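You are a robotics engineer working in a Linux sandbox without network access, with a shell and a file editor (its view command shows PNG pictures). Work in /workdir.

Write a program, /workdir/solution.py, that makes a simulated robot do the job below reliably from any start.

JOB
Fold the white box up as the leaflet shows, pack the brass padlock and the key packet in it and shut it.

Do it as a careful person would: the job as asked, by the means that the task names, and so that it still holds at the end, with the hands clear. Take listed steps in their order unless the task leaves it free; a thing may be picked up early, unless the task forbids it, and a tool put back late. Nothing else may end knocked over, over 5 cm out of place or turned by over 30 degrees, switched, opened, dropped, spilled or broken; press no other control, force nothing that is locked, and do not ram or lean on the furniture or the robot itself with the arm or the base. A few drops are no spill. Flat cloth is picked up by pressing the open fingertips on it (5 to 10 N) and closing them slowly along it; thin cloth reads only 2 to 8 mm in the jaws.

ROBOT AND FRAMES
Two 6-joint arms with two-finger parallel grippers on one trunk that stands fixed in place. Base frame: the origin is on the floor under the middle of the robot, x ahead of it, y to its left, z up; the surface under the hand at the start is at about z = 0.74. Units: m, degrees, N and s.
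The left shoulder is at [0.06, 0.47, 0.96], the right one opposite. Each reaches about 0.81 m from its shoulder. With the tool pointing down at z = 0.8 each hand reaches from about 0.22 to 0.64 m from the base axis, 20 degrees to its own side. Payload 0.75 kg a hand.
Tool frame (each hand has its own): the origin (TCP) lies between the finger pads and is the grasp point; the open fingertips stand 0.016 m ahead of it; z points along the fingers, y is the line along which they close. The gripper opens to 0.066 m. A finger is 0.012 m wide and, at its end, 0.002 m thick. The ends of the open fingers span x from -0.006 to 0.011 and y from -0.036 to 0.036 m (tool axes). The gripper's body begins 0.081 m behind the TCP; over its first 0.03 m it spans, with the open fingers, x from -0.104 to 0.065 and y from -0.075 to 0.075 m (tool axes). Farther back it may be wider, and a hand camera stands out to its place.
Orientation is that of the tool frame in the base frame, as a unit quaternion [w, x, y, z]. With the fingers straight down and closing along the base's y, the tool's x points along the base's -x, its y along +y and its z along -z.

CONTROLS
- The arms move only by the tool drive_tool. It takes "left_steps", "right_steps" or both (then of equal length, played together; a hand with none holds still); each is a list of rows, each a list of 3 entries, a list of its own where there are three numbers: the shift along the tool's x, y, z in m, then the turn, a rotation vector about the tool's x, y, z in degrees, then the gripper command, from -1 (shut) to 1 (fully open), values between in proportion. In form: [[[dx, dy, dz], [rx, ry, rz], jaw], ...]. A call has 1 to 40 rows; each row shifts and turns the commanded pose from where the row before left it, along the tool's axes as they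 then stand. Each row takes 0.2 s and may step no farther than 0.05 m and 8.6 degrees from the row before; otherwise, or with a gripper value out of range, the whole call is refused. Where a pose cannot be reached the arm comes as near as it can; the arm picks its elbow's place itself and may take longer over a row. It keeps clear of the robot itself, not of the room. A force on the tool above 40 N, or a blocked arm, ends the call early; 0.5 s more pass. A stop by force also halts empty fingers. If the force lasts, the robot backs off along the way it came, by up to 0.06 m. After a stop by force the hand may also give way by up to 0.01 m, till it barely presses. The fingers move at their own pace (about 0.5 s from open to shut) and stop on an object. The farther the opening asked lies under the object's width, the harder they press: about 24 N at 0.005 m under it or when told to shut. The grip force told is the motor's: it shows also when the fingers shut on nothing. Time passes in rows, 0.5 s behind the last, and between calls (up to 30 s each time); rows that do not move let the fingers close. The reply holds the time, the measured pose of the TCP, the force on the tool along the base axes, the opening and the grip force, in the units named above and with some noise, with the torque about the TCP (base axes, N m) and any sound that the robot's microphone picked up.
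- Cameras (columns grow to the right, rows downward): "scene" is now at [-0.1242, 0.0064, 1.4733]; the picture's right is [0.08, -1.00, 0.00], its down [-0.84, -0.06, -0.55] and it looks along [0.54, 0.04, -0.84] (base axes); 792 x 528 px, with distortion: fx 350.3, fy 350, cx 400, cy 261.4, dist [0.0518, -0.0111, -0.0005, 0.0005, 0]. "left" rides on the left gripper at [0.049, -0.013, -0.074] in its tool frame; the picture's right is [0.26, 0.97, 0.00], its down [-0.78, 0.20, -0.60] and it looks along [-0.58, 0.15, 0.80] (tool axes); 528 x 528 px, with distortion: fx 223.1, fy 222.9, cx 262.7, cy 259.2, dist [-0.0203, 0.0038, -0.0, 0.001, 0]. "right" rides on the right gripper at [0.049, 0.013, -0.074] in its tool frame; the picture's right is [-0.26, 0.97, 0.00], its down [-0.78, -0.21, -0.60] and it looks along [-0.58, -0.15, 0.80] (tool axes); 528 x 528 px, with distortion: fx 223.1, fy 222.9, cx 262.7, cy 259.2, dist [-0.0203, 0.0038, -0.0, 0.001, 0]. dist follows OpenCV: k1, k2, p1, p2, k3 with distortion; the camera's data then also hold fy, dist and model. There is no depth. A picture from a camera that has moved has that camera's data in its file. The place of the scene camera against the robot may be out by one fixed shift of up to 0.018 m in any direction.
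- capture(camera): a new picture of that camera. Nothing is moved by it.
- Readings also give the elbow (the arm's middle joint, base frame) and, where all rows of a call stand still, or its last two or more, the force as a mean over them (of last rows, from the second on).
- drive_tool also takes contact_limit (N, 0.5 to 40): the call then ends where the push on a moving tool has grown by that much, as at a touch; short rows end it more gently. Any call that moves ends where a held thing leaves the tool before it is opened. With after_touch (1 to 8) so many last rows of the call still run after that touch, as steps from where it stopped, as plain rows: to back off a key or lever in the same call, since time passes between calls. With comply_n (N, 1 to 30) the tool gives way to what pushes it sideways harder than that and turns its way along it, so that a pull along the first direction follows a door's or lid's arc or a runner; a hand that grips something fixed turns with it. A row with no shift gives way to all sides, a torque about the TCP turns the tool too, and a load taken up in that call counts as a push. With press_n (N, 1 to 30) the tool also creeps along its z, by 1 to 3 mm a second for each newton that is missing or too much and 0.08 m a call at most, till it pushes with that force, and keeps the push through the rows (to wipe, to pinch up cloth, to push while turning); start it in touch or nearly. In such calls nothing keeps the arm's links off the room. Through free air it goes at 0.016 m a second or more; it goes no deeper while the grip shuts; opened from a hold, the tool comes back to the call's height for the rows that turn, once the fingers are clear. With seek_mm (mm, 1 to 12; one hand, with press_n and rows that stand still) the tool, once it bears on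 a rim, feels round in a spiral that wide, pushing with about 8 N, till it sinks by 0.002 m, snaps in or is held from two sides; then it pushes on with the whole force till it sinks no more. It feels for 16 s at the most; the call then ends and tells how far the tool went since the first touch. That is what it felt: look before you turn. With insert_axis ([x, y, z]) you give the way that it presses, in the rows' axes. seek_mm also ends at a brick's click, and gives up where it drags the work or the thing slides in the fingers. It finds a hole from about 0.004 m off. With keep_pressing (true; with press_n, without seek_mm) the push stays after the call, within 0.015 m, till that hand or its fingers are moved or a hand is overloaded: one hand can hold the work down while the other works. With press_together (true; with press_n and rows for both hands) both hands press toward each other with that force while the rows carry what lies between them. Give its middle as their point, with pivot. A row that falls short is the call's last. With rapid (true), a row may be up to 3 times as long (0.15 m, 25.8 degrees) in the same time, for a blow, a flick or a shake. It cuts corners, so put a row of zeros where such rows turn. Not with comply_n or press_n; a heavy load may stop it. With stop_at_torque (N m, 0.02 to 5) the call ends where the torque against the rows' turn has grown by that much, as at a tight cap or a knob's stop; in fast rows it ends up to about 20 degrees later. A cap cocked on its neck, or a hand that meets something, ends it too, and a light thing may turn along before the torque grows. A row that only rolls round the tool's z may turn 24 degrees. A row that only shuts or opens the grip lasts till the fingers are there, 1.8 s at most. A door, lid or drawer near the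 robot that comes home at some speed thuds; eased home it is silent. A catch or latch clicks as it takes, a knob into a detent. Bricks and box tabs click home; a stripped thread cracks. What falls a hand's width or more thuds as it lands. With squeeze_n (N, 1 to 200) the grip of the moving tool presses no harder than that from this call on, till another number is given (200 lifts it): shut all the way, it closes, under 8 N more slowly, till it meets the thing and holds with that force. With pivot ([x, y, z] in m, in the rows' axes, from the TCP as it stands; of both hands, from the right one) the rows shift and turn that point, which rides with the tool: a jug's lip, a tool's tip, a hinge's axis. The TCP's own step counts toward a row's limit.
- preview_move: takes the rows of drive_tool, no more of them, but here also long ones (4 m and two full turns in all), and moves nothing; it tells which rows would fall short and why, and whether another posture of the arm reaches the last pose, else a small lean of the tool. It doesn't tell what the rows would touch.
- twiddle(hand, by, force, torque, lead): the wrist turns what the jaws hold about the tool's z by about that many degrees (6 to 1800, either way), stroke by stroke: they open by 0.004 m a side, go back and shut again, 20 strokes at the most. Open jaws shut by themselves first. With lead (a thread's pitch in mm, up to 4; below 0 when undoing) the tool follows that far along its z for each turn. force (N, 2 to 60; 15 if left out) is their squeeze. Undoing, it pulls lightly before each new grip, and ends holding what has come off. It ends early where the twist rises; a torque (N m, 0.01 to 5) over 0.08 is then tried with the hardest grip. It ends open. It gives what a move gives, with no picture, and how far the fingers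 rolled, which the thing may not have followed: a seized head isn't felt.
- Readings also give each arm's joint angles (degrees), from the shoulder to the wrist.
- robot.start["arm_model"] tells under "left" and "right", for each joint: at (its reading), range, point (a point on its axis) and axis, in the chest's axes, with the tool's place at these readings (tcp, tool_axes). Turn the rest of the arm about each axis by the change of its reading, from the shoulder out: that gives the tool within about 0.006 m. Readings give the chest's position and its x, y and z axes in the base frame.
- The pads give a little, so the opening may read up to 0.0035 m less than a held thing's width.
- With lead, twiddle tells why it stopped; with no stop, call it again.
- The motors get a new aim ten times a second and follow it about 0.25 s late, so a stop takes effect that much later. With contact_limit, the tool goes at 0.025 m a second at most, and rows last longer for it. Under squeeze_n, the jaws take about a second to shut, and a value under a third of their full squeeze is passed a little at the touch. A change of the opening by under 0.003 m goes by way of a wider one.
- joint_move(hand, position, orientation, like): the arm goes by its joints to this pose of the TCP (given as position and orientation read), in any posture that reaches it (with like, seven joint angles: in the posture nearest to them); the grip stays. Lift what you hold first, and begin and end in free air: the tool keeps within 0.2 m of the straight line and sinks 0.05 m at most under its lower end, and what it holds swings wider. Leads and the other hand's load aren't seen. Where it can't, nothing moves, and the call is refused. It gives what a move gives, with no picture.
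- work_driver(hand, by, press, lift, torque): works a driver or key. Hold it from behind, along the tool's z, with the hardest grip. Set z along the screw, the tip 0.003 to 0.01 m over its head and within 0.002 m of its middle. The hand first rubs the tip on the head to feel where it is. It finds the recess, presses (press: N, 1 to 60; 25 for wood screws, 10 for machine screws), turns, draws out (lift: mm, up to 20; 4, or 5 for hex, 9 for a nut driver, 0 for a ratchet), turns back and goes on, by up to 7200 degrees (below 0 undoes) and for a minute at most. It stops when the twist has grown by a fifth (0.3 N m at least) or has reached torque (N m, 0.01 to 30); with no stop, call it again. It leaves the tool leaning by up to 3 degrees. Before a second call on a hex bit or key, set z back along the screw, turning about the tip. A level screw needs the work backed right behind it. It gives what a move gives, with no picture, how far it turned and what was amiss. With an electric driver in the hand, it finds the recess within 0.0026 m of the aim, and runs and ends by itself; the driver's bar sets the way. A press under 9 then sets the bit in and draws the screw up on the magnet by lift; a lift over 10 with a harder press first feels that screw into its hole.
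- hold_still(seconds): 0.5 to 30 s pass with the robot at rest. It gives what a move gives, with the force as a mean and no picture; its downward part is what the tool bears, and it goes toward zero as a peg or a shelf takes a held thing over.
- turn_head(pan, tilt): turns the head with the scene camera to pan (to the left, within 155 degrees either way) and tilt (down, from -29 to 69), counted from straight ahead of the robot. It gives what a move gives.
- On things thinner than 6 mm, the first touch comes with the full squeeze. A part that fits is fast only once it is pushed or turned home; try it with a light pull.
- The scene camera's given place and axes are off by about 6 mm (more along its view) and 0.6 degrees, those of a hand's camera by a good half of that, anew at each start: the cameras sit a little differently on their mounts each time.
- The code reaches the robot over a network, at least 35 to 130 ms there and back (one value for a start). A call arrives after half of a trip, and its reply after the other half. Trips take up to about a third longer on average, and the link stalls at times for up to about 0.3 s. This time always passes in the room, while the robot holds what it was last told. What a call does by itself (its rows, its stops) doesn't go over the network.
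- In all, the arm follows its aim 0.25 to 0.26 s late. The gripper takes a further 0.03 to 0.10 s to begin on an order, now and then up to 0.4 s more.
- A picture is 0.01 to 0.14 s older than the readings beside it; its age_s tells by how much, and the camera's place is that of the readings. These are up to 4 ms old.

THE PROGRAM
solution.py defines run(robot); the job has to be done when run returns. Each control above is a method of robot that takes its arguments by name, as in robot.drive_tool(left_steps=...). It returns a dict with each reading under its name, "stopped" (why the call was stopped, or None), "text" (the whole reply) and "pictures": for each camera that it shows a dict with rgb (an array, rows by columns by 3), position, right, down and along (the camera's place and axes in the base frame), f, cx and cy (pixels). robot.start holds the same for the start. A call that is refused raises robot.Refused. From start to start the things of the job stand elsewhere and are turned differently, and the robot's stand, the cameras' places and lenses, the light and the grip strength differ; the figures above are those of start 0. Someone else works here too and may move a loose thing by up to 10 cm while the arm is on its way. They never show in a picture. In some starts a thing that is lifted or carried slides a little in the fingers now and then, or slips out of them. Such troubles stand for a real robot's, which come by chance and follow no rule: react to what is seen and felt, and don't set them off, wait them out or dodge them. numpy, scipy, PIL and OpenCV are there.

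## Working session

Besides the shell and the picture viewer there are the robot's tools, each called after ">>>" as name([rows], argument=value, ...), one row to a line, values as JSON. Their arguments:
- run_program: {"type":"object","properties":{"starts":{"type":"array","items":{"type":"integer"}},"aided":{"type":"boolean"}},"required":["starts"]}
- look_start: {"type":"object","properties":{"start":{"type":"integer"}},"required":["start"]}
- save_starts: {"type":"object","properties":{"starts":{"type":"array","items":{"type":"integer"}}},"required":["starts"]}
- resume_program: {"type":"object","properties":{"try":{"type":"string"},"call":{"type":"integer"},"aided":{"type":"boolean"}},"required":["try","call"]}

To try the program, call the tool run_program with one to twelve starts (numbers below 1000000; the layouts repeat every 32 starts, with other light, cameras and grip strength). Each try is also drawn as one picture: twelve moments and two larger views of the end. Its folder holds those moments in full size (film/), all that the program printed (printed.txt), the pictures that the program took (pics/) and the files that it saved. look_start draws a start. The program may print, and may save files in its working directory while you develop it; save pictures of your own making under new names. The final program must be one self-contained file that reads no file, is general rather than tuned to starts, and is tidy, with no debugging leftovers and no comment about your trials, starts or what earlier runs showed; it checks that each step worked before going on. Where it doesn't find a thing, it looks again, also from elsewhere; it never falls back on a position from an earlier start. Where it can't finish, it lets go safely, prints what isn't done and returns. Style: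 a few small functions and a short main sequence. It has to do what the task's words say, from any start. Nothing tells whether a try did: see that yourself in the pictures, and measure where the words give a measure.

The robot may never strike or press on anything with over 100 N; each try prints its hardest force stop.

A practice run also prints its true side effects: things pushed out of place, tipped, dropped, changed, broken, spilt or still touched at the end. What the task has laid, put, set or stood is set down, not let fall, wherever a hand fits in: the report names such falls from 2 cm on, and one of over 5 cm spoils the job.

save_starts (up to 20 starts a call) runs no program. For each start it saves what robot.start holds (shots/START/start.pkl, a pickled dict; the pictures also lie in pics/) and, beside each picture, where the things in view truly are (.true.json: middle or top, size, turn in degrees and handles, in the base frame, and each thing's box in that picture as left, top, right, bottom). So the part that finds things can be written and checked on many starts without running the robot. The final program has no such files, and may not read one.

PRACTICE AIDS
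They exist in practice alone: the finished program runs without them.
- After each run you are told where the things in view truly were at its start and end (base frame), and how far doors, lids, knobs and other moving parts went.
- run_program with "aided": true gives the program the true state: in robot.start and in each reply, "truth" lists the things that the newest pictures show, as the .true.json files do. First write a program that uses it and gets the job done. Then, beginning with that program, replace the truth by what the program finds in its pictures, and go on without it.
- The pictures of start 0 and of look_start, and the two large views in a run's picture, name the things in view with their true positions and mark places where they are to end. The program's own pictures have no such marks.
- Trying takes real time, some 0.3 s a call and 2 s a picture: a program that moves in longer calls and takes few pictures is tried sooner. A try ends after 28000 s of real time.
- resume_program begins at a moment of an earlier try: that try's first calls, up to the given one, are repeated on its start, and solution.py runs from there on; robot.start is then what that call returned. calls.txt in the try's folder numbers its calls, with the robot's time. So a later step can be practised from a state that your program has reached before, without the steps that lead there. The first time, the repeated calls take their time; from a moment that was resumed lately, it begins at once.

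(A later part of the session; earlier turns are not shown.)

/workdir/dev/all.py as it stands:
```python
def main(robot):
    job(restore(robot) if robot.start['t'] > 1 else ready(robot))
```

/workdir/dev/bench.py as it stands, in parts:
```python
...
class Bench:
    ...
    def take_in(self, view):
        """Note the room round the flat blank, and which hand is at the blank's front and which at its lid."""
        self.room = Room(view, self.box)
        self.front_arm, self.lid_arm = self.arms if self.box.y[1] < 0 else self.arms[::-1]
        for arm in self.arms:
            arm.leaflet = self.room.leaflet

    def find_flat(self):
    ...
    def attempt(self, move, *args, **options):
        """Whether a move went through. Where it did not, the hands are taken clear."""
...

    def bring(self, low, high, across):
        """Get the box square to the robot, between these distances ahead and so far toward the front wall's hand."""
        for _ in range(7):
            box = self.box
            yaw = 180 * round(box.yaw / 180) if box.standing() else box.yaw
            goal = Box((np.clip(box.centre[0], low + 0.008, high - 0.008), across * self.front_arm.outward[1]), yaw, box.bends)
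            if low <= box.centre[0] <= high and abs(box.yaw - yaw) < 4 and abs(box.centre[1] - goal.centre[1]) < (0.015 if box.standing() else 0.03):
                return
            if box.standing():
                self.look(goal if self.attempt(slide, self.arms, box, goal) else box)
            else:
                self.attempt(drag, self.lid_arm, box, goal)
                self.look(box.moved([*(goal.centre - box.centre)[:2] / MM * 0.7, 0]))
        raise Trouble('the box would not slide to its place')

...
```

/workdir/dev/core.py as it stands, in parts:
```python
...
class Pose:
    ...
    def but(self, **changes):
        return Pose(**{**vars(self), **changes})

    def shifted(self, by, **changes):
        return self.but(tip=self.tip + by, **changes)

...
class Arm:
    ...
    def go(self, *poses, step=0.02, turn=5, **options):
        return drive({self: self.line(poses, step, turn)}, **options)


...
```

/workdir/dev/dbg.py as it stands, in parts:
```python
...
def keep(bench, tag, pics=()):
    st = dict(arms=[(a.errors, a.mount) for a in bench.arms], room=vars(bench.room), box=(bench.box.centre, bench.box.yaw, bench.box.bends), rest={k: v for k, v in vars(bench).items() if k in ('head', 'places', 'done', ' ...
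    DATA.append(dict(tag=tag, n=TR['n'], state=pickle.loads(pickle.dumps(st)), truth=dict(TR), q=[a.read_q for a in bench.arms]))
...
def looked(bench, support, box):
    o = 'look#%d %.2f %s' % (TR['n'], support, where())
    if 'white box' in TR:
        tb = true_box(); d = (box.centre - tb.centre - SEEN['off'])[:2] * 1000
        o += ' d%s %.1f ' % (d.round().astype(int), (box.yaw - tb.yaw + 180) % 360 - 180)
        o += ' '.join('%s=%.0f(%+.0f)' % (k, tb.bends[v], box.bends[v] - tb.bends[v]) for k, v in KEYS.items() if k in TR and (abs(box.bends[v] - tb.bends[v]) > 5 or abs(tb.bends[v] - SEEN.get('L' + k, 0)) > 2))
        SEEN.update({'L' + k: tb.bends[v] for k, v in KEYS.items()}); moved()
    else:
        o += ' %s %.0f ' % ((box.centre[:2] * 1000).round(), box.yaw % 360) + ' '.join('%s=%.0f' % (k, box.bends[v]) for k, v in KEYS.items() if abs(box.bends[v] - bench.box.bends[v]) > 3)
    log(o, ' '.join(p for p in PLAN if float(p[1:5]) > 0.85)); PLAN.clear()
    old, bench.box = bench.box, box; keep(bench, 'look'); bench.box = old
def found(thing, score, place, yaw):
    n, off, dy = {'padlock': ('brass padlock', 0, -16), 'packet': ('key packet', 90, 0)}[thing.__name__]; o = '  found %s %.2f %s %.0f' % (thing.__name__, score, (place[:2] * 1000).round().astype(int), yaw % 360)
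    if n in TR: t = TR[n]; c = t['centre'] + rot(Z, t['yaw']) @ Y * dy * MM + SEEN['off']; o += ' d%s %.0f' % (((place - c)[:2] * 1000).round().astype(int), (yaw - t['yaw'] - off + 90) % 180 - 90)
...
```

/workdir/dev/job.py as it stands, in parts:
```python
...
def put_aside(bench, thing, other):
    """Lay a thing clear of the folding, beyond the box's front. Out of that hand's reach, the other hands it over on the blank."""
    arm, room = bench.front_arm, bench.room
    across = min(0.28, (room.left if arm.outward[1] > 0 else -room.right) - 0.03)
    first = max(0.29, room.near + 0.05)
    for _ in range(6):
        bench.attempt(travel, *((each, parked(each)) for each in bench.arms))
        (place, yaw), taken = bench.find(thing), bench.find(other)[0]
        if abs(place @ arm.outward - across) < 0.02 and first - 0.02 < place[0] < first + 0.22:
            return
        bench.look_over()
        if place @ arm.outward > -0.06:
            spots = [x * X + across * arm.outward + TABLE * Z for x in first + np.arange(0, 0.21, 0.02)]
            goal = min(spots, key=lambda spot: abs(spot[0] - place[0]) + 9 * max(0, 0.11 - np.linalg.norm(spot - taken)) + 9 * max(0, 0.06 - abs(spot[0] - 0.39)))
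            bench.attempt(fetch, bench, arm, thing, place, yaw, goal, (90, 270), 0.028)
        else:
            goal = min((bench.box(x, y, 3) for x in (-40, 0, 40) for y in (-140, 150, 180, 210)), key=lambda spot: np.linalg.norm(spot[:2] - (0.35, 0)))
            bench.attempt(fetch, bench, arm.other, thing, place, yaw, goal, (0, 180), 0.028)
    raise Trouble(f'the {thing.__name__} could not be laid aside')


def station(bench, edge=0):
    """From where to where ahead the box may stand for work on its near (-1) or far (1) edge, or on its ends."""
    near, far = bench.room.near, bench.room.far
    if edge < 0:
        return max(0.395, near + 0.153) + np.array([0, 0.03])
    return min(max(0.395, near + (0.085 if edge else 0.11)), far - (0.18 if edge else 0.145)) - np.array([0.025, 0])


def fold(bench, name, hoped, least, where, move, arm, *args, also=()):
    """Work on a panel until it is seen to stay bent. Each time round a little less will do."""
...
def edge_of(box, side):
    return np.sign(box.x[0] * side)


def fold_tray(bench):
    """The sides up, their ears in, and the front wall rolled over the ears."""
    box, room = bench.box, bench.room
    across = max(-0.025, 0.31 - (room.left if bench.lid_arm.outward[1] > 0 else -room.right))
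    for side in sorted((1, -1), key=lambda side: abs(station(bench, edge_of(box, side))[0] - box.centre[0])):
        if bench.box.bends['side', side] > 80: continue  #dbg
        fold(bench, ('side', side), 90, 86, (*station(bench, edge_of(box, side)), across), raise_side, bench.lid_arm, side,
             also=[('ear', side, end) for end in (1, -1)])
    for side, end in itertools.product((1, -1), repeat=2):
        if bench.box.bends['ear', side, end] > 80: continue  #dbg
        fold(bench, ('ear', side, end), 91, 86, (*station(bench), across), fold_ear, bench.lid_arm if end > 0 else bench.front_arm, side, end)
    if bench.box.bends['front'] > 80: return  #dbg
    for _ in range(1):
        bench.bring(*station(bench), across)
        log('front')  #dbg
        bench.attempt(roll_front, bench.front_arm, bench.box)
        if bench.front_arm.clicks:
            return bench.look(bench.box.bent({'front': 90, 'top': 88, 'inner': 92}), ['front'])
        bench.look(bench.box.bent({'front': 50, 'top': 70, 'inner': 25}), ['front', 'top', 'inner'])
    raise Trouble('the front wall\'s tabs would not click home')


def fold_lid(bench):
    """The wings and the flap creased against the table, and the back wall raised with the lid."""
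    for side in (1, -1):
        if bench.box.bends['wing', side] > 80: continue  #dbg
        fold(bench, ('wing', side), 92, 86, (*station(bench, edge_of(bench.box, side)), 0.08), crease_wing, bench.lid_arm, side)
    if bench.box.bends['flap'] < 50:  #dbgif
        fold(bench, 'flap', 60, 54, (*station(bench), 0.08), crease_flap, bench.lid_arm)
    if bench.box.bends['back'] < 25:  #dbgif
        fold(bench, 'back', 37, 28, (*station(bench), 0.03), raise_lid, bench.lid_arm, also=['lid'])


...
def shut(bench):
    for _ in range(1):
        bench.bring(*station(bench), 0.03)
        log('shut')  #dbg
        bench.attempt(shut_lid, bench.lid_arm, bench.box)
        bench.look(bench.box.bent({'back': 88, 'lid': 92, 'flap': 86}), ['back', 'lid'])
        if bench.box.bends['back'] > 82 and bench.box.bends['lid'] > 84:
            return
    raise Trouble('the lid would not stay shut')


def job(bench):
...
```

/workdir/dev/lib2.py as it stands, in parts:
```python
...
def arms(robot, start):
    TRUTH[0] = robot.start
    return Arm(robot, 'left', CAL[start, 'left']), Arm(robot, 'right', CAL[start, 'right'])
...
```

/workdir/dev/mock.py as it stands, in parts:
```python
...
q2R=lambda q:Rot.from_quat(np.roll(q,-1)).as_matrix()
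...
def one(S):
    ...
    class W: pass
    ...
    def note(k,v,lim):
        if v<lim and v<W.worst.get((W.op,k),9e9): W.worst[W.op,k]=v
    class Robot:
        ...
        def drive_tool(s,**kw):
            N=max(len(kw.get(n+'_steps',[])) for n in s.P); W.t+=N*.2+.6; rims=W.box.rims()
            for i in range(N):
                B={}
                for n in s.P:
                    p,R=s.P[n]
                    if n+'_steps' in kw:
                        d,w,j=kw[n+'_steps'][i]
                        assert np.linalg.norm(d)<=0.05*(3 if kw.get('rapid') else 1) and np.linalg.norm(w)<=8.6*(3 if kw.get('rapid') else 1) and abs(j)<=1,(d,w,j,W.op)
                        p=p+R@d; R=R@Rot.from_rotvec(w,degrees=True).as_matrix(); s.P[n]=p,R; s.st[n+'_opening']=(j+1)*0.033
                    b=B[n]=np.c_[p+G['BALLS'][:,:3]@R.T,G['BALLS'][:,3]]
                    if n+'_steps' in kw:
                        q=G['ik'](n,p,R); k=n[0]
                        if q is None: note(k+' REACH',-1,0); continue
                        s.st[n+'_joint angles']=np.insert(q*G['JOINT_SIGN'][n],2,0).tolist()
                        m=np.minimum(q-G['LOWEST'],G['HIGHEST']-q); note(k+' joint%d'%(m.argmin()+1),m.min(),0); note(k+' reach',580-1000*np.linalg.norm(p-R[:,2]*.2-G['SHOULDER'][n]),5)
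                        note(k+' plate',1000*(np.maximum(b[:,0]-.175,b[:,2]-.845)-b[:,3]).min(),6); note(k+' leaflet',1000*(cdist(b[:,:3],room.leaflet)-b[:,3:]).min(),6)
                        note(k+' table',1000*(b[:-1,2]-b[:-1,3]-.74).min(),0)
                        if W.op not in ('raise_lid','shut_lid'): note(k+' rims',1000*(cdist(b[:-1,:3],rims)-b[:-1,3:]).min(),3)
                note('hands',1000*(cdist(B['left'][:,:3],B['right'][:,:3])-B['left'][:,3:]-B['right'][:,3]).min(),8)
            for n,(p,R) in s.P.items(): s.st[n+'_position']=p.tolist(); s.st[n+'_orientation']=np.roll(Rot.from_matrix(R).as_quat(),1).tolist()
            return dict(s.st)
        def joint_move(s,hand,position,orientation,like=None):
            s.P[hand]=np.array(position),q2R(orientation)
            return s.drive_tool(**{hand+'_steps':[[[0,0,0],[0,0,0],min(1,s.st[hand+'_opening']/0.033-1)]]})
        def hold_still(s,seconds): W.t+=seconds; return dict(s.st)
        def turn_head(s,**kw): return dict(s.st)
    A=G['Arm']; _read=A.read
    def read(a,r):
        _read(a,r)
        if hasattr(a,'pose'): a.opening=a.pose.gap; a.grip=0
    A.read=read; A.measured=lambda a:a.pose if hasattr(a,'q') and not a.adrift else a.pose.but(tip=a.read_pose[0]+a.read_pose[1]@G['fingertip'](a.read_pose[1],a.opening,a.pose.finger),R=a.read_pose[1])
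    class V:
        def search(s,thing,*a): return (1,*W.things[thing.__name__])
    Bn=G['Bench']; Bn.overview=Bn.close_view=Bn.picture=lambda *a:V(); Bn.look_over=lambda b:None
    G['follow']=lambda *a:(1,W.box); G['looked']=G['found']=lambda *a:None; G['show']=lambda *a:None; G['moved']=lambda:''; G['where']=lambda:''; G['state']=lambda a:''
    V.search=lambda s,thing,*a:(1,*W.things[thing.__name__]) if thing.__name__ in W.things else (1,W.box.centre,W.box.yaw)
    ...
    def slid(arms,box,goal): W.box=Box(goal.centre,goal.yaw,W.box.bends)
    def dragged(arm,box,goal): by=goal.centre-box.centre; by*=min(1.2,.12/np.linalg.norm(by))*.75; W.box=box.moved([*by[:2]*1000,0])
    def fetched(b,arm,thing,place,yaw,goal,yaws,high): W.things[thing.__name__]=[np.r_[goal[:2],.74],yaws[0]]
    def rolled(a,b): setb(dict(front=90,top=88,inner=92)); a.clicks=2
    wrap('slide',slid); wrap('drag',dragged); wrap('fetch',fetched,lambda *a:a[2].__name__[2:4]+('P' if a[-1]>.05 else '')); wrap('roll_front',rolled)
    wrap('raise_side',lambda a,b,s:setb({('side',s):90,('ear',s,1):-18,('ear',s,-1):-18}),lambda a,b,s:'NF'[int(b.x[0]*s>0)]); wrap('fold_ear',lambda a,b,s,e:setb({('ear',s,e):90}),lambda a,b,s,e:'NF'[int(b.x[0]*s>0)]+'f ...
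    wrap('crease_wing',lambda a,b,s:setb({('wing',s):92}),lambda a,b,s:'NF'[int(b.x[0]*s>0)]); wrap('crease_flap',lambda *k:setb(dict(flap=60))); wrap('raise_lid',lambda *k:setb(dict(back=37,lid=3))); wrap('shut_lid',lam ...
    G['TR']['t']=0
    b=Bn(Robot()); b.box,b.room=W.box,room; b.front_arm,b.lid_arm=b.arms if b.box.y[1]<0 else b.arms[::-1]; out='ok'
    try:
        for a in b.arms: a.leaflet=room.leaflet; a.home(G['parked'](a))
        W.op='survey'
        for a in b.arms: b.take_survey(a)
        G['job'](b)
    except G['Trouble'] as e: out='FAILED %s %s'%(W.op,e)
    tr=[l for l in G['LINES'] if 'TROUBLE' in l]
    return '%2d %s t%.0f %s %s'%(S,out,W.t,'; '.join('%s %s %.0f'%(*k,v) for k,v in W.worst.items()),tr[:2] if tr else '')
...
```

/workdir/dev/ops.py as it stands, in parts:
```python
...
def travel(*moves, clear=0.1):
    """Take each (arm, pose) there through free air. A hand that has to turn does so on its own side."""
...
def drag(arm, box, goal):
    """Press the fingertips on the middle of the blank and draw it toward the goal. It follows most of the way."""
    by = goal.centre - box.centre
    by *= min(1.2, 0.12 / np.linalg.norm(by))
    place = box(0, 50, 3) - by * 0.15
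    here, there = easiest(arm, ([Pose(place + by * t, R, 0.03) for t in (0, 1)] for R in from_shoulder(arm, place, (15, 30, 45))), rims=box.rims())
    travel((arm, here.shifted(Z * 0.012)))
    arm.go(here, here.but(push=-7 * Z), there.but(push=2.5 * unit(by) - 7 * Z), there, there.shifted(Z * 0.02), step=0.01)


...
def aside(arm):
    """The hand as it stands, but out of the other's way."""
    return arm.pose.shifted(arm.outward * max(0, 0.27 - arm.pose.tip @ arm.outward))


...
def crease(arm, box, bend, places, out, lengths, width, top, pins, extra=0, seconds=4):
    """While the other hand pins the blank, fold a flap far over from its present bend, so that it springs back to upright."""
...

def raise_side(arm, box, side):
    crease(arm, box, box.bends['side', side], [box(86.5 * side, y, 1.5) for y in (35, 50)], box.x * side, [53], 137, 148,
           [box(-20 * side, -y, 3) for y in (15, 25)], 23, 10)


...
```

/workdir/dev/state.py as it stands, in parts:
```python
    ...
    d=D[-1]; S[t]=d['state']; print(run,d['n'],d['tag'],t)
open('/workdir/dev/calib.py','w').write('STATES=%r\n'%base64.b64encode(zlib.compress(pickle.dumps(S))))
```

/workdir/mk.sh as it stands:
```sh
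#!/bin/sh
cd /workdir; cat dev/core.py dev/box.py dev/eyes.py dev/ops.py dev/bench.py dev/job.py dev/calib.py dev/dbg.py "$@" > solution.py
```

```bash
cd /workdir && cat dev/eyes.py
```

```text
# ---------------------------------------------------------------- seeing

WOOD = np.array([0.72, 0.563, 0.4])     # the table's colour, as a share of the card's white
CELL = 2 * MM


def grid(low, high, z=TABLE + CARD, cell=CELL):
    x, y = np.meshgrid(np.arange(low[0], high[0], cell), np.arange(low[1], high[1], cell), indexing='ij')
    return np.stack([x, y, np.full_like(x, z)], -1)


def sample(image, pixels, outside=0.0):
    return map_coordinates(image, [pixels[..., 1], pixels[..., 0]], order=1, cval=outside)


class View:
    """A picture, sorted into colours, and the place of its camera."""

    def __init__(self, picture):
        self.lens, self.place = picture, np.array(picture['position'])
        self.axes = np.column_stack([picture[k] for k in ('right', 'down', 'along')])
        rgb = gaussian_filter(picture['rgb'] + 3.0, (0.7, 0.7, 0))
        pixels = self.project(grid((0.25, -0.45), (0.65, 0.3), cell=0.005)).reshape(-1, 2)
        seen = np.stack([sample(rgb[..., i], pixels, 1) for i in range(3)], -1)
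        wood = (np.abs(np.diff(np.log(seen / WOOD))) < 0.17).all(1) & (seen[:, 0] > 60)
        rgb *= WOOD / np.median(seen[wood], 0) if wood.sum() > 40 else 1 / 200
        red, yellow = np.moveaxis(-np.diff(np.log(rgb)), 2, 0)
        light = rgb.max(2)
        blue = (red + yellow < -0.3) & (rgb[..., 2] > 0.2)
        robot = cv2.morphologyEx(np.uint8((light < 0.36) & ~blue & (red + yellow < 0.4)), cv2.MORPH_OPEN, np.ones((4, 4)))
        self.shade, self.hidden = rgb[..., 2], np.float32(cv2.dilate(robot, np.ones((9, 9))))
        self.colours = {'white': (np.abs(red + yellow) < 0.28) & (light > 0.4), 'blue': blue, 'brass': (yellow > 0.5) & (light > 0.3),
                        'wood': (np.abs(red - 0.245) < 0.08) & (np.abs(yellow - 0.34) < 0.12) & (light > 0.4)}

    def moved(self, place, axes):
        other = copy.copy(self)
        other.place, other.axes = place, axes
        return other

    def nudged(self, by):
        """The view from a camera that is shifted (mm) and turned (degrees)."""
        return self.moved(self.place + by[:3] * MM, spin(by[3:]) @ self.axes)

    def project(self, points):
        v, lens = (points - self.place) @ self.axes, self.lens
        x, y = (np.clip(v[..., i] / np.maximum(v[..., 2], 0.001), -1.8, 1.8) for i in (0, 1))
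        k1, k2, p1, p2, k3 = lens['dist']
        r = x * x + y * y
        bulge = 1 + k1 * r + k2 * r ** 2 + k3 * r ** 3
        return np.stack([lens['f'] * (x * bulge + 2 * p1 * x * y + p2 * (r + 2 * x * x)) + lens['cx'],
                         lens['fy'] * (y * bulge + 2 * p2 * x * y + p1 * (r + 2 * y * y)) + lens['cy']], -1)

    def colour(self, name, points, unknown=0.0):
        pixels = self.project(points)
        return np.float32(np.where(sample(self.hidden, pixels, 1) > 0, unknown, sample(np.float32(self.colours[name]), pixels)))

    def search(self, shape, around, span, yaws):
        """The best score (1 at most), place and yaw of a shape on the table. shape(place, yaw) gives convex solids by colour."""
        around = np.array([around[0], around[1], TABLE])
        half = max(np.linalg.norm(solid - around, axis=1).max() for solids in shape(around, 0).values() for solid in solids)
        cells = int((1.5 * half + 0.012) / CELL) if half < 0.1 else int((half + 0.06) / CELL)
        points = grid(around[:2] - span - cells * CELL, around[:2] + span + cells * CELL)
        maps = {name: self.colour(name, points, 0.5 * (half > 0.1)) for name in shape(around, 0)}
        best = -1, around, 0
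        for yaw in yaws:
            score, covered = 0, 0
            for name, solids in shape(around, yaw).items():
                mask = np.zeros((2 * cells + 1,) * 2, np.uint8)
                for solid in solids:
                    feet = self.place + (solid - self.place) * (self.place[2] - TABLE - CARD) / np.maximum(self.place[2] - solid[:, 2:], 0.01)
                    cv2.fillConvexPoly(mask, cv2.convexHull(np.int32(((feet - around)[:, 1::-1] / CELL + cells) * 16)), 1, shift=4)
                mask, covered = mask & ~np.uint8(covered), mask | covered
                ring = cv2.dilate(mask, np.ones((21, 21) if half > 0.1 else (9, 9))) - mask
                score += cv2.matchTemplate(maps[name], np.float32(mask / max(1, mask.sum()) - ring / max(1, ring.sum())), cv2.TM_CCORR) * (1 if len(maps) == 1 else 0.3 if name == 'white' else 0.7)
            i, j = np.unravel_index(score.argmax(), score.shape)
            best = max(best, (score[i, j], points[i + cells, j + cells] - Z * CARD, yaw), key=lambda found: found[0])
        return best

    def steps(self, box, reach):
        """For the box's edges in view: which they are, their pixels, the way out across them, and how the light drops along it."""
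        faces, chosen = box.edges(self.place)
        points, outs, alongs = (part[chosen] for part in box.outlines(faces))
        pixels = self.project(points)
        across = (self.project(points + alongs * 0.1 * MM) - pixels)[:, ::-1] * (1, -1)
        across *= np.sign(((self.project(points + outs * 0.1 * MM) - pixels) * across).sum(1))[:, None] / (np.linalg.norm(across, axis=1)[:, None] + 1e-9)
        clear = sample(self.hidden, pixels, 1) + sample(self.hidden, pixels + 4 * across, 1) + sample(self.hidden, pixels - 4 * across, 1) == 0
        pixels, across = pixels[clear], across[clear]
        line = pixels[:, None] + np.arange(-reach, reach + 0.1, 0.25)[:, None] * across[:, None]
        inside, outside = (sample(self.shade, line + by * across[:, None]) for by in (-0.7, 0.7))
        drop = (inside - outside) / (inside.max(1, keepdims=True) + 0.1)
        return faces, np.flatnonzero(chosen)[clear], line, across, drop * (sample(self.hidden, line, 1) == 0)

    def support(self, box):
        """For each of the box's edge points in view, how well the picture bears it out, from 0 to 1."""
        _, which, _, _, drop = self.steps(box, 1)
        return which, np.clip(drop.max(1, initial=0) / 0.14, 0, 1)


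def fit(scene, spread, reaches):
    """scene(x) gives a box and views of it. Find the x, of about this spread, that lays its edges on those in the pictures."""
    x, spread = np.zeros(len(spread)), np.array(spread, float)
    for reach in reaches:
        box, views = scene(x)
        found = []
        for view in views:
            faces, which, line, across, drop = view.steps(box, reach)
            best = (drop * np.hanning(line.shape[1] * 2 + 1)[line.shape[1] // 2 + 1:][:line.shape[1]]).argmax(1)
            best = np.arange(len(best)), best
            good = drop[best] > 0.05
            found.append((faces, which[good], line[best][good], across[good]))

        def misses(x):
            box, views = scene(x)
            return np.concatenate([((view.project(box.outlines(faces)[0][which]) - edge) * across).sum(1)
                                   for view, (faces, which, edge, across) in zip(views, found)])
        miss, step = misses(x), np.zeros(len(x))
        slopes = np.column_stack([(misses(x + change) - miss) * 100 for change in np.diag(spread) / 100])
        for _ in range(5):
            weighted = slopes.T / (1 + ((miss + slopes @ step) / max(0.6, reach / 4)) ** 2)
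            step = -np.linalg.solve(weighted @ slopes + np.eye(len(x)), weighted @ miss + x / spread)
        x = x + step * spread
    return x


class Fingers:
    """The outline of the open fingers in tool axes, which a picture is fitted to in the way of a box's."""

    def __init__(self, gap):
        rows = []
        for s in (1, -1):
            back, front = np.array([-1.2, gap * 500, 16.1]), np.array([8.9, gap * 500 + 0.2, 16.5])
            for a, b, inward in ((back + (-8.8, 2.3, -25), back, X), (back, front, -Z), (front, front + (4.3, 7.6, -20), -Y)):
                rows += [np.array([(a + (b - a) * t) * MM, inward, unit(b - a)]) * (1, s, 1) for t in np.linspace(0.15, 0.85, 10)]
        self.parts = np.moveaxis(rows, 1, 0)

    def edges(self, eye):
        return 0, np.full(len(self.parts[0]), True)

    def outlines(self, faces):
        return self.parts


def block(place, yaw, xs, ys, zs):
    return place + np.array(list(itertools.product(xs, ys, zs))) @ rot(Z, yaw).T * MM


def padlock(place, yaw):
    return {'brass': [block(place, yaw, (-20, 20), (-16, 16), (0, 17))], 'white': [block(place, yaw, (-14, 14), (20, 46), (6, 11))]}


def packet(place, yaw):
    return {'white': [block(place, yaw, (-17, 17), (-29, 29), (17,))], 'blue': [block(place, yaw, (-22, 22), (-35, 35), (0, 17))]}


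def card(bends):
    return lambda place, yaw: {'white': Box(place, yaw, bends).panels()}


def find_blank(view):
    """The flat blank anywhere on the table, and the share of its edges that the picture bears out."""
    found = []
    for turn in (0, 180):
        _, place, yaw = view.search(card({}), (0.43, -0.08), np.array([0.2, 0.28]), range(turn - 90, turn + 90, 4))
        box = Box(place, yaw)
        x = fit(lambda x: (box.moved(x), [view.nudged(x[3:])]), (20, 20, 3, 1, 1, 15, 0.7, 0.7, 0.1), (8, 6, 4, 3, 2))
        found.append((view.nudged(x[3:]).support(box.moved(x))[1].mean(), box.moved(x)))
    return max(found, key=lambda pair: pair[0])


def agreement(box, views):
    return sum((view.support(box)[1] - 0.3).sum() for view in views)


def settle(box, views, reaches, loose):
    """The box with its place and bends fitted to the views. The loose bends may change much."""
    def scene(x):
        return box.moved(x).bent({name: box.bends[name] + by for name, by in zip(names, x[3:])}), views
    names = list(PANELS)[1:]
    return scene(fit(scene, [10, 10, 3] + [4 if name in loose else 0.5 for name in names], reaches))[0]


def follow(box, views, loose):
    """The box as the views show it, given about how it was, and the share of its edges that they bear out."""
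    box = settle(box, views, (16, 10, 6, 4), ())
    for name in loose:
        guess = box.bends[name]
        box = max((box.bent({name: bend}) for bend in range(-24, 125, 3)), key=lambda box: agreement(box, views) - abs(box.bends[name] - guess) / 15)
    box = settle(box, views, (4, 3, 2), loose)
    return np.concatenate([view.support(box)[1] for view in views]).mean(), box


class Room:
    """The table's edges, and points on the leaflet that leans behind the blank."""

    def __init__(self, view, box):
        points = grid((0.15, -0.8), (0.85, 0.6), TABLE, 0.005)
        wood, white = (view.colour(name, points) > 0.5 for name in ('wood', 'white'))
        xs, ys = points[:, 0, 0], points[0, :, 1]
        self.near = xs[np.argmax(wood[:, ys > -0.6].mean(1) > 0.2)] + 0.005
        self.right, self.left = ys[np.flatnonzero(wood[(xs > self.near) & (xs < self.near + 0.35)].mean(0) > 0.3)[[0, -1]]]
        flat = (points - box.centre) @ box.R / MM
        blank = (np.abs(flat[..., 0]) < 150) & (np.abs(flat[..., 1] - 58) < 255)
        behind = (xs > self.near + 0.22)[:, None] & (ys < self.left - 0.05) & (ys > self.right + 0.1)
        leaflet = cv2.morphologyEx(np.uint8(white & ~blank & behind), cv2.MORPH_OPEN, np.ones((5, 5)))
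        _, labels, stats, _ = cv2.connectedComponentsWithStats(cv2.dilate(leaflet, np.ones((5, 5))))
        leaflet &= labels == np.argmax([0, *stats[1:, cv2.CC_STAT_AREA]])
        feet = points[leaflet.argmax(0), np.arange(len(ys))][leaflet.any(0)] if leaflet.any() else np.array([[0.85, 0, TABLE]])
        self.far = np.percentile(feet[:, 0], 10)
        feet = feet[feet[:, 0] < self.far + 0.1]
        self.leaflet = np.vstack([feet[::3] + (0.35 * high, 0, high) for high in np.arange(0, 0.27, 0.02)])
```

```bash
cd /workdir && ./mk.sh dev/all.py && time OMP_NUM_THREADS=1 python3 dev/mock.py 2>&1 | cut -c1-420
```

```text
 0 ok t608 roll_front hands 6; crease_wingN l joint6 -0; crease_wingN l rims -16; crease_wingN l table -8; after crease_wingN l joint6 -0; crease_wingF l rims -4; crease_flap l rims -10 
 1 ok t614 survey l joint6 -3; raise_sideN l rims -1; raise_sideN l table -1; fold_earNf l plate 4; roll_front hands 7; crease_wingN l rims -16; crease_wingN l table -8; crease_wingF l rims -6; crease_flap l rims -9 
 2 ok t593 survey r joint6 -4; drag hands -1; after drag hands -27; raise_sideN l rims -2; raise_sideN l table -2; roll_front hands 6; crease_wingN l rims -16; crease_wingN l table -8; crease_wingF l rims -4; crease_flap l rims -10 
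 3 ok t648 drag l joint5 -5; drag l reach -20; drag l joint2 -6; after drag l joint5 -5; raise_sideF l reach -12; raise_sideF l joint2 -0; crease_wingF r table -2; crease_wingF r rims -12; crease_wingN r joint5 -6; crease_wingN r rims -4; crease_wingN r table -10; after crease_wingN hands 4; after crease_wingN r joint5 -6; crease_flap r joint6 -3; crease_flap r rims -8; after crease_flap r joint6 -3 
 4 FAILED raise_sideF the panel ('side', -1) would not stay folded t187 survey l joint6 -4; drag hands 3; after drag hands -22; raise_sideF r reach -25; raise_sideF r joint2 -9; raise_sideF r REACH -1 ["  TROUBLE raise_side a pose is out of the right arm's reach  ", "  TROUBLE travel a pose is out of the right arm's reach  "]
 5 ok t600 roll_front hands 6; crease_wingN l joint6 -0; crease_wingN l rims -16; crease_wingN l table -8; after crease_wingN l joint6 -0; crease_wingF l rims -4; crease_flap l rims -10 
 6 ok t625 survey l joint5 -6; survey r joint6 -10; raise_sideN l rims -11; raise_sideN l table -11; raise_sideF r reach -13; raise_sideF r joint2 -0; fold_earFb l reach -2; after fold_earFb l reach -2; roll_front hands 5; crease_wingN l joint5 -6; crease_wingN l reach -12; crease_wingN l joint2 -4; crease_wingN l table -12; crease_wingN l rims -8; after crease_wingN l reach -10; after crease_wingN l joint5 -6; creas
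 7 ok t599 survey l joint6 -1; raise_sideN l rims -1; raise_sideN l table -1; roll_front hands 6; crease_wingN l rims -16; crease_wingN l table -8; crease_wingF l rims -4; crease_flap l rims -10 
 8 FAILED raise_sideF the panel ('side', -1) would not stay folded t156 survey l joint6 -0; raise_sideF r reach -8 ["  TROUBLE raise_side a pose is out of the right arm's reach  ", "  TROUBLE raise_side a pose is out of the right arm's reach  "]
 9 ok t607 after drag hands 7; raise_sideN l rims 0; roll_front hands 6; crease_wingN l table -7; crease_wingN l rims -15; crease_wingF l rims -4; crease_flap l rims -10 
10 FAILED raise_sideF the panel ('side', 1) would not stay folded t200 raise_sideF l reach 1 ["  TROUBLE raise_side a pose is out of the left arm's reach  ", "  TROUBLE raise_side a pose is out of the left arm's reach  "]
11 ok t602 after drag hands 7; raise_sideN l rims -1; raise_sideN l table -1; roll_front hands 6; crease_wingN l joint6 -0; crease_wingN l rims -16; crease_wingN l table -8; after crease_wingN l joint6 -0; crease_wingF l rims -4; crease_flap l rims -10 
12 ok t608 drag hands -3; after drag hands -33; raise_sideF r reach -11; raise_sideF r leaflet -4; raise_sideN l rims 0; roll_front hands 6; crease_wingN l table -7; crease_wingN l rims -15; crease_wingF l rims -5; crease_flap l rims -9 
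13 ok t595 raise_sideN l rims -1; raise_sideN l table -0; roll_front hands 6; crease_wingN l joint5 -6; crease_wingN l rims -4; crease_wingN l table -10; after crease_wingN l joint5 -6; crease_wingF l rims -4; crease_flap l rims -10 
14 ok t601 drag hands 7; after drag hands -16; raise_sideN l rims -0; roll_front hands 6; crease_wingN l joint6 -0; crease_wingN l rims -16; crease_wingN l table -8; after crease_wingN l joint6 -0; crease_wingF l rims -4; crease_flap l rims -10 
15 ok t598 survey l joint6 -5; raise_sideN l rims 0; roll_front hands 6; crease_wingN l table -7; crease_wingN l rims -15; crease_wingF l rims -5; crease_flap l rims -9 
16 ok t573 raise_sideN l rims 0; roll_front hands 6; crease_wingN l table -7; crease_wingN l rims -15; crease_wingF l rims -4; crease_flap l rims -10 
17 ok t615 survey l joint6 -0; fetchdl l reach -13; fetchdl l joint2 -1; fetchdl l joint5 -11; roll_front hands 6; crease_wingN l joint5 -6; crease_wingN l rims -4; crease_wingN l table -10; after crease_wingN l joint5 -6; crease_wingF l rims -4; crease_flap l rims -10 
18 ok t598 raise_sideN l table -5; raise_sideN l rims -6; raise_sideN r joint5 -1; roll_front hands 6; crease_wingN l joint6 -0; crease_wingN l rims -16; crease_wingN l table -8; after crease_wingN l joint6 -0; crease_wingF l rims -4; crease_flap l rims -10 
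19 ok t617 fetchdl l joint5 -9; after drag hands 0; raise_sideF r reach 1; raise_sideN l rims 0; roll_front hands 6; crease_wingN l table -7; crease_wingN l rims -15; crease_wingF l rims -4; crease_flap l rims -10 
20 ok t581 raise_sideN l table -4; raise_sideN l rims -4; roll_front hands 6; crease_wingN l joint6 -0; crease_wingN l rims -16; crease_wingN l table -8; after crease_wingN l joint6 -0; crease_wingF l rims -4; crease_flap l rims -10 
21 ok t594 drag hands 6; after drag hands -14; raise_sideN l rims -1; raise_sideN l table -1; roll_front hands 6; crease_wingN l table -7; crease_wingN l rims -15; crease_wingF l rims -4; crease_flap l rims -10 
22 ok t596 raise_sideN l rims 0; roll_front hands 6; crease_wingN l table -7; crease_wingN l rims -15; crease_wingF l rims -4; crease_flap l rims -10 
23 ok t587 survey l joint6 -1; survey r joint6 -6; raise_sideN l rims -2; raise_sideN l table -1; roll_front hands 6; crease_wingN l joint6 -0; crease_wingN l rims -16; crease_wingN l table -8; after crease_wingN l joint6 -0; crease_wingF l rims -4; crease_flap l rims -10 
24 ok t608 roll_front hands 7; crease_wingN l joint6 -0; crease_wingN l rims -16; crease_wingN l table -8; after crease_wingN l joint6 -0; crease_wingF l rims -4; crease_flap l rims -10 
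25 ok t597 roll_front hands 6; crease_wingN l joint5 -6; crease_wingN l rims -4; crease_wingN l table -9; after crease_wingN l joint5 -6; crease_wingF l rims -4; crease_flap l rims -10 
26 ok t588 after drag hands -7; raise_sideN l rims -4; raise_sideN l table -3; raise_sideN hands -12; raise_sideN r joint5 -1; after raise_sideN l rims 3; roll_front hands 6; crease_wingN l joint5 -6; crease_wingN l rims -4; crease_wingN l table -10; after crease_wingN l joint5 -6; crease_wingF l rims -4; crease_flap l rims -10 
27 ok t598 roll_front hands 6; crease_wingN l joint6 -0; crease_wingN l rims -16; crease_wingN l table -8; after crease_wingN l joint6 -0; crease_wingF l rims -4; crease_flap l rims -10 
28 ok t603 drag hands -1; after drag hands -23; raise_sideN hands -5; raise_sideN l rims -7; raise_sideN l table -8; after raise_sideN l rims -5; roll_front hands 6; crease_wingN l joint5 -6; crease_wingN l rims -4; crease_wingN l table -10; after crease_wingN l joint5 -6; crease_wingF l rims -4; crease_flap l rims -10 
29 ok t601 raise_sideN l rims 0; roll_front hands 6; crease_wingN l table -7; crease_wingN l rims -15; crease_wingF l rims -4; crease_flap l rims -10 
30 ok t609 raise_sideN l rims 0; roll_front hands 6; crease_wingN l table -7; crease_wingN l rims -15; crease_wingF l rims -4; crease_flap l rims -10 
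31 ok t592 raise_sideN l table -3; raise_sideN l rims -4; roll_front hands 6; crease_wingN l table -7; crease_wingN l rims -15; crease_wingF l rims -4; crease_flap l rims -10 
real	4m40.376s
user	8m41.456s
sys	0m0.440s
```

```bash
cd /workdir && python3 - <<'E'
import re
def sub(f,a,b,n=1):
    s=open(f).read(); assert s.count(a)>=1,(f,a); open(f,'w').write(s.replace(a,b) if n==0 else s.replace(a,b,n))
sub('dev/ops.py',"    travel((arm, here.shifted(Z * 0.012)))\n    arm.go(here, here.but(push=-7","    travel((arm, here.shifted(Z * 0.012)), (arm.other, aside(arm.other)))\n    arm.go(here, here.but(push=-7")
sub('dev/ops.py','''def raise_side(arm, box, side):
    crease(arm, box, box.bends['side', side], [box(86.5 * side, y, 1.5) for y in (35, 50)], box.x * side, [53], 137, 148,
           [box(-20 * side, -y, 3) for y in (15, 25)], 23, 10)
''','''def raise_side(arms, box, side):
    """The right hand does this, unless the side's edge points to the left."""
    arm = arms[int(box.x[1] * side < 0.1)]
    own = np.sign(box.y @ arm.outward)
    crease(arm, box, box.bends['side', side], [box(86.5 * side, y * own, 1.5) for y in (35, 50)], box.x * side, [53], 137, 148,
           [box(-20 * side, -y * own, 3) for y in (15, 25)], 23, 10)
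''')
sub('dev/job.py','''    arm, room = bench.front_arm, bench.room
    across = min(0.28, (room.left if arm.outward[1] > 0 else -room.right) - 0.03)
    first = max(0.29, room.near + 0.05)
''','''    arm, across, first = bench.front_arm, bench.aside, max(0.29, bench.room.near + 0.05)
''')
sub('dev/bench.py','''        for arm in self.arms:
            arm.leaflet = self.room.leaflet
''','''        self.aside = min(0.28, self.room.left - 0.03) if self.front_arm.name == 'left' else min(0.32, -self.room.right - 0.03)
        for arm in self.arms:
            arm.leaflet = self.room.leaflet
''')
sub('dev/bench.py','''    def bring(self, low, high, across):
        """Get the box square to the robot, between these distances ahead and so far toward the front wall's hand."""''','''    def bring(self, low, high, left):
        """Get the box between these distances ahead and so far to the left and, once a side stands, square to the robot."""''')
sub('dev/bench.py',"across * self.front_arm.outward[1]), yaw","left), yaw")
sub('dev/job.py','''    box, room = bench.box, bench.room
    across = max(-0.025, 0.31 - (room.left if bench.lid_arm.outward[1] > 0 else -room.right))
''','''    box = bench.box
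    across = -0.025 if bench.lid_arm.name == 'right' else min(0.025, bench.room.left - 0.31)
''')
sub('dev/job.py','''        fold(bench, ('side', side), 90, 86, (*station(bench, edge_of(box, side)), across), raise_side, bench.lid_arm, side,
''','''        low, high = station(bench, edge_of(box, side))
        nearer = np.clip(1.5 * (high - 0.395), 0, 0.07) if edge_of(box, side) > 0 else 0
        fold(bench, ('side', side), 90, 86, (low, high, across - nearer), raise_side, bench.arms, side,
''')
sub('dev/job.py','''    for side in (1, -1):
        if bench.box.bends['wing', side] > 80: continue  #dbg
        fold(bench, ('wing', side), 92, 86, (*station(bench, edge_of(bench.box, side)), 0.08), crease_wing''','''    across = min(0.12, bench.aside - 0.135) * bench.front_arm.outward[1]
    for side in sorted((1, -1), key=lambda side: -edge_of(bench.box, side)):
        if bench.box.bends['wing', side] > 80: continue  #dbg
        fold(bench, ('wing', side), 92, 86, (*station(bench, edge_of(bench.box, side)), across), crease_wing''')
sub('dev/job.py',"(*station(bench), 0.08), crease_flap","(*station(bench), across), crease_flap")
sub('dev/job.py',"(*station(bench), 0.03), raise_lid","(*station(bench), 0.03 * bench.front_arm.outward[1]), raise_lid")
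sub('dev/job.py',"bench.bring(*station(bench), 0.03)","bench.bring(*station(bench), 0.03 * bench.front_arm.outward[1])")
sub('dev/dbg.py',"('head', 'places', 'done', 'packed', 'tries')","('head', 'aside')")
# mock: intended poses for clearances
sub('dev/mock.py',"                    b=B[n]=np.c_[p+G['BALLS'][:,:3]@R.T,G['BALLS'][:,3]]","""                    if n+'_steps' in kw: W.last[n]=W.meant.get(id(kw[n+'_steps'][i]),(None,W.last.get(n)))[1]
                    pm,Rm=W.last.get(n) or (p,R)
                    b=B[n]=np.c_[pm+G['BALLS'][:,:3]@Rm.T,G['BALLS'][:,3]]""")
sub('dev/mock.py',"    A=G['Arm']; _read=A.read\n","""    A=G['Arm']; _read=A.read; _row=A.row; W.meant={}; W.last={}
    def row(a,q,pose):
        r=_row(a,q,pose); W.meant[id(r)]=r,G['fk'](a.name,q); return r
    A.row=row
""")
sub('dev/mock.py',"            s.P[hand]=np.array(position),q2R(orientation)\n","            s.P[hand]=W.last[hand]=np.array(position),q2R(orientation)\n")
sub('dev/mock.py',"b.box,b.room=W.box,room; b.front_arm,b.lid_arm=b.arms if b.box.y[1]<0 else b.arms[::-1]; out='ok'","b.box=W.box; G['Room']=lambda *a:room; b.take_in(None); out='ok'")
sub('dev/mock.py',"note(k+' joint%d'%(m.argmin()+1),m.min(),0)","note(k+' joint%d'%(m.argmin()+1),m.min(),-9 if m.argmin()==5 else 0)")
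sub('dev/mock.py',"-B['right'][:,3]).min(),8)","-B['right'][:,3]).min(),5)")
E
./mk.sh dev/all.py && time OMP_NUM_THREADS=1 python3 dev/mock.py 2>&1 | cut -c1-420
```

```text
 0 ok t615  
 1 ok t617 fold_earNf l plate 4 
 2 ok t601  
 3 ok t652 drag l joint5 -5; drag l reach -20; drag l joint2 -6; after drag l joint5 -5 
 4 ok t610  
 5 ok t609  
 6 ok t619 survey l joint5 -6; survey r joint6 -10; fold_earFb l reach -2; after fold_earFb l reach -2; crease_wingN l joint5 -9; after crease_wingN l joint5 -9 
 7 ok t606  
 8 ok t597  
 9 ok t615  
10 ok t644 fold_earFf r leaflet 2 
11 ok t608  
12 ok t616  
13 ok t606  
14 ok t609 raise_sideF l reach -16; raise_sideF l joint2 -2 
15 ok t606  
16 ok t580  
17 ok t626 fetchdl l reach -13; fetchdl l joint2 -1; fetchdl l joint5 -11 
18 ok t611  
19 ok t625 fetchdl l joint5 -9 
20 ok t593  
21 ok t599  
22 ok t603  
23 ok t595  
24 ok t617  
25 ok t607  
26 ok t595  
27 ok t606  
28 ok t613 raise_sideN l reach -4 
29 ok t609  
30 ok t617  
31 ok t601  
real	4m22.674s
user	8m29.781s
sys	0m0.720s
```

```bash
cd /workdir && cat > dev/sub.py <<'E'
def sub(f,a,b,n=1):
    f='/workdir/dev/'+f; s=open(f).read(); assert s.count(a)>=1,(f,a); open(f,'w').write(s.replace(a,b) if n==0 else s.replace(a,b,n))
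E
python3 - <<'E'
import sys; sys.path.insert(0,'/workdir/dev')
from sub import sub
sub('ops.py',"box.x[1] * side < 0.1)]","box.x[1] * side < 0.25)]")
sub('ops.py',"unless the side's edge points to the left","unless the side's edge points well to the left")
sub('job.py',"nearer = np.clip(1.5 * (high - 0.395), 0, 0.07) if edge_of(box, side) > 0 else 0","""skew = bench.box.x[1] * side
        nearer = np.clip(1.5 * (high - 0.395) + 0.35 * skew, 0, 0.07) if edge_of(box, side) > 0 and skew < 0.25 else 0""")
sub('bench.py',"self.attempt(drag, self.lid_arm, box, goal)","self.attempt(drag, self.arms[int(box(0, 50)[1] < 0)], box, goal)")
E
./mk.sh dev/all.py && time OMP_NUM_THREADS=1 python3 dev/mock.py 3 4 8 10 12 14 19 28 13 27 2>&1 | cut -c1-420
```

```text
 3 ok t654  
 4 ok t610  
 8 ok t597  
10 ok t642 fold_earFf r leaflet 2 
12 ok t607 raise_sideF r leaflet 2 
14 ok t609  
19 ok t617 fetchdl l joint5 -9 
28 ok t613 raise_sideN l reach -4 
13 ok t606  
27 ok t613  
real	1m29.552s
user	2m47.992s
sys	0m0.399s
```

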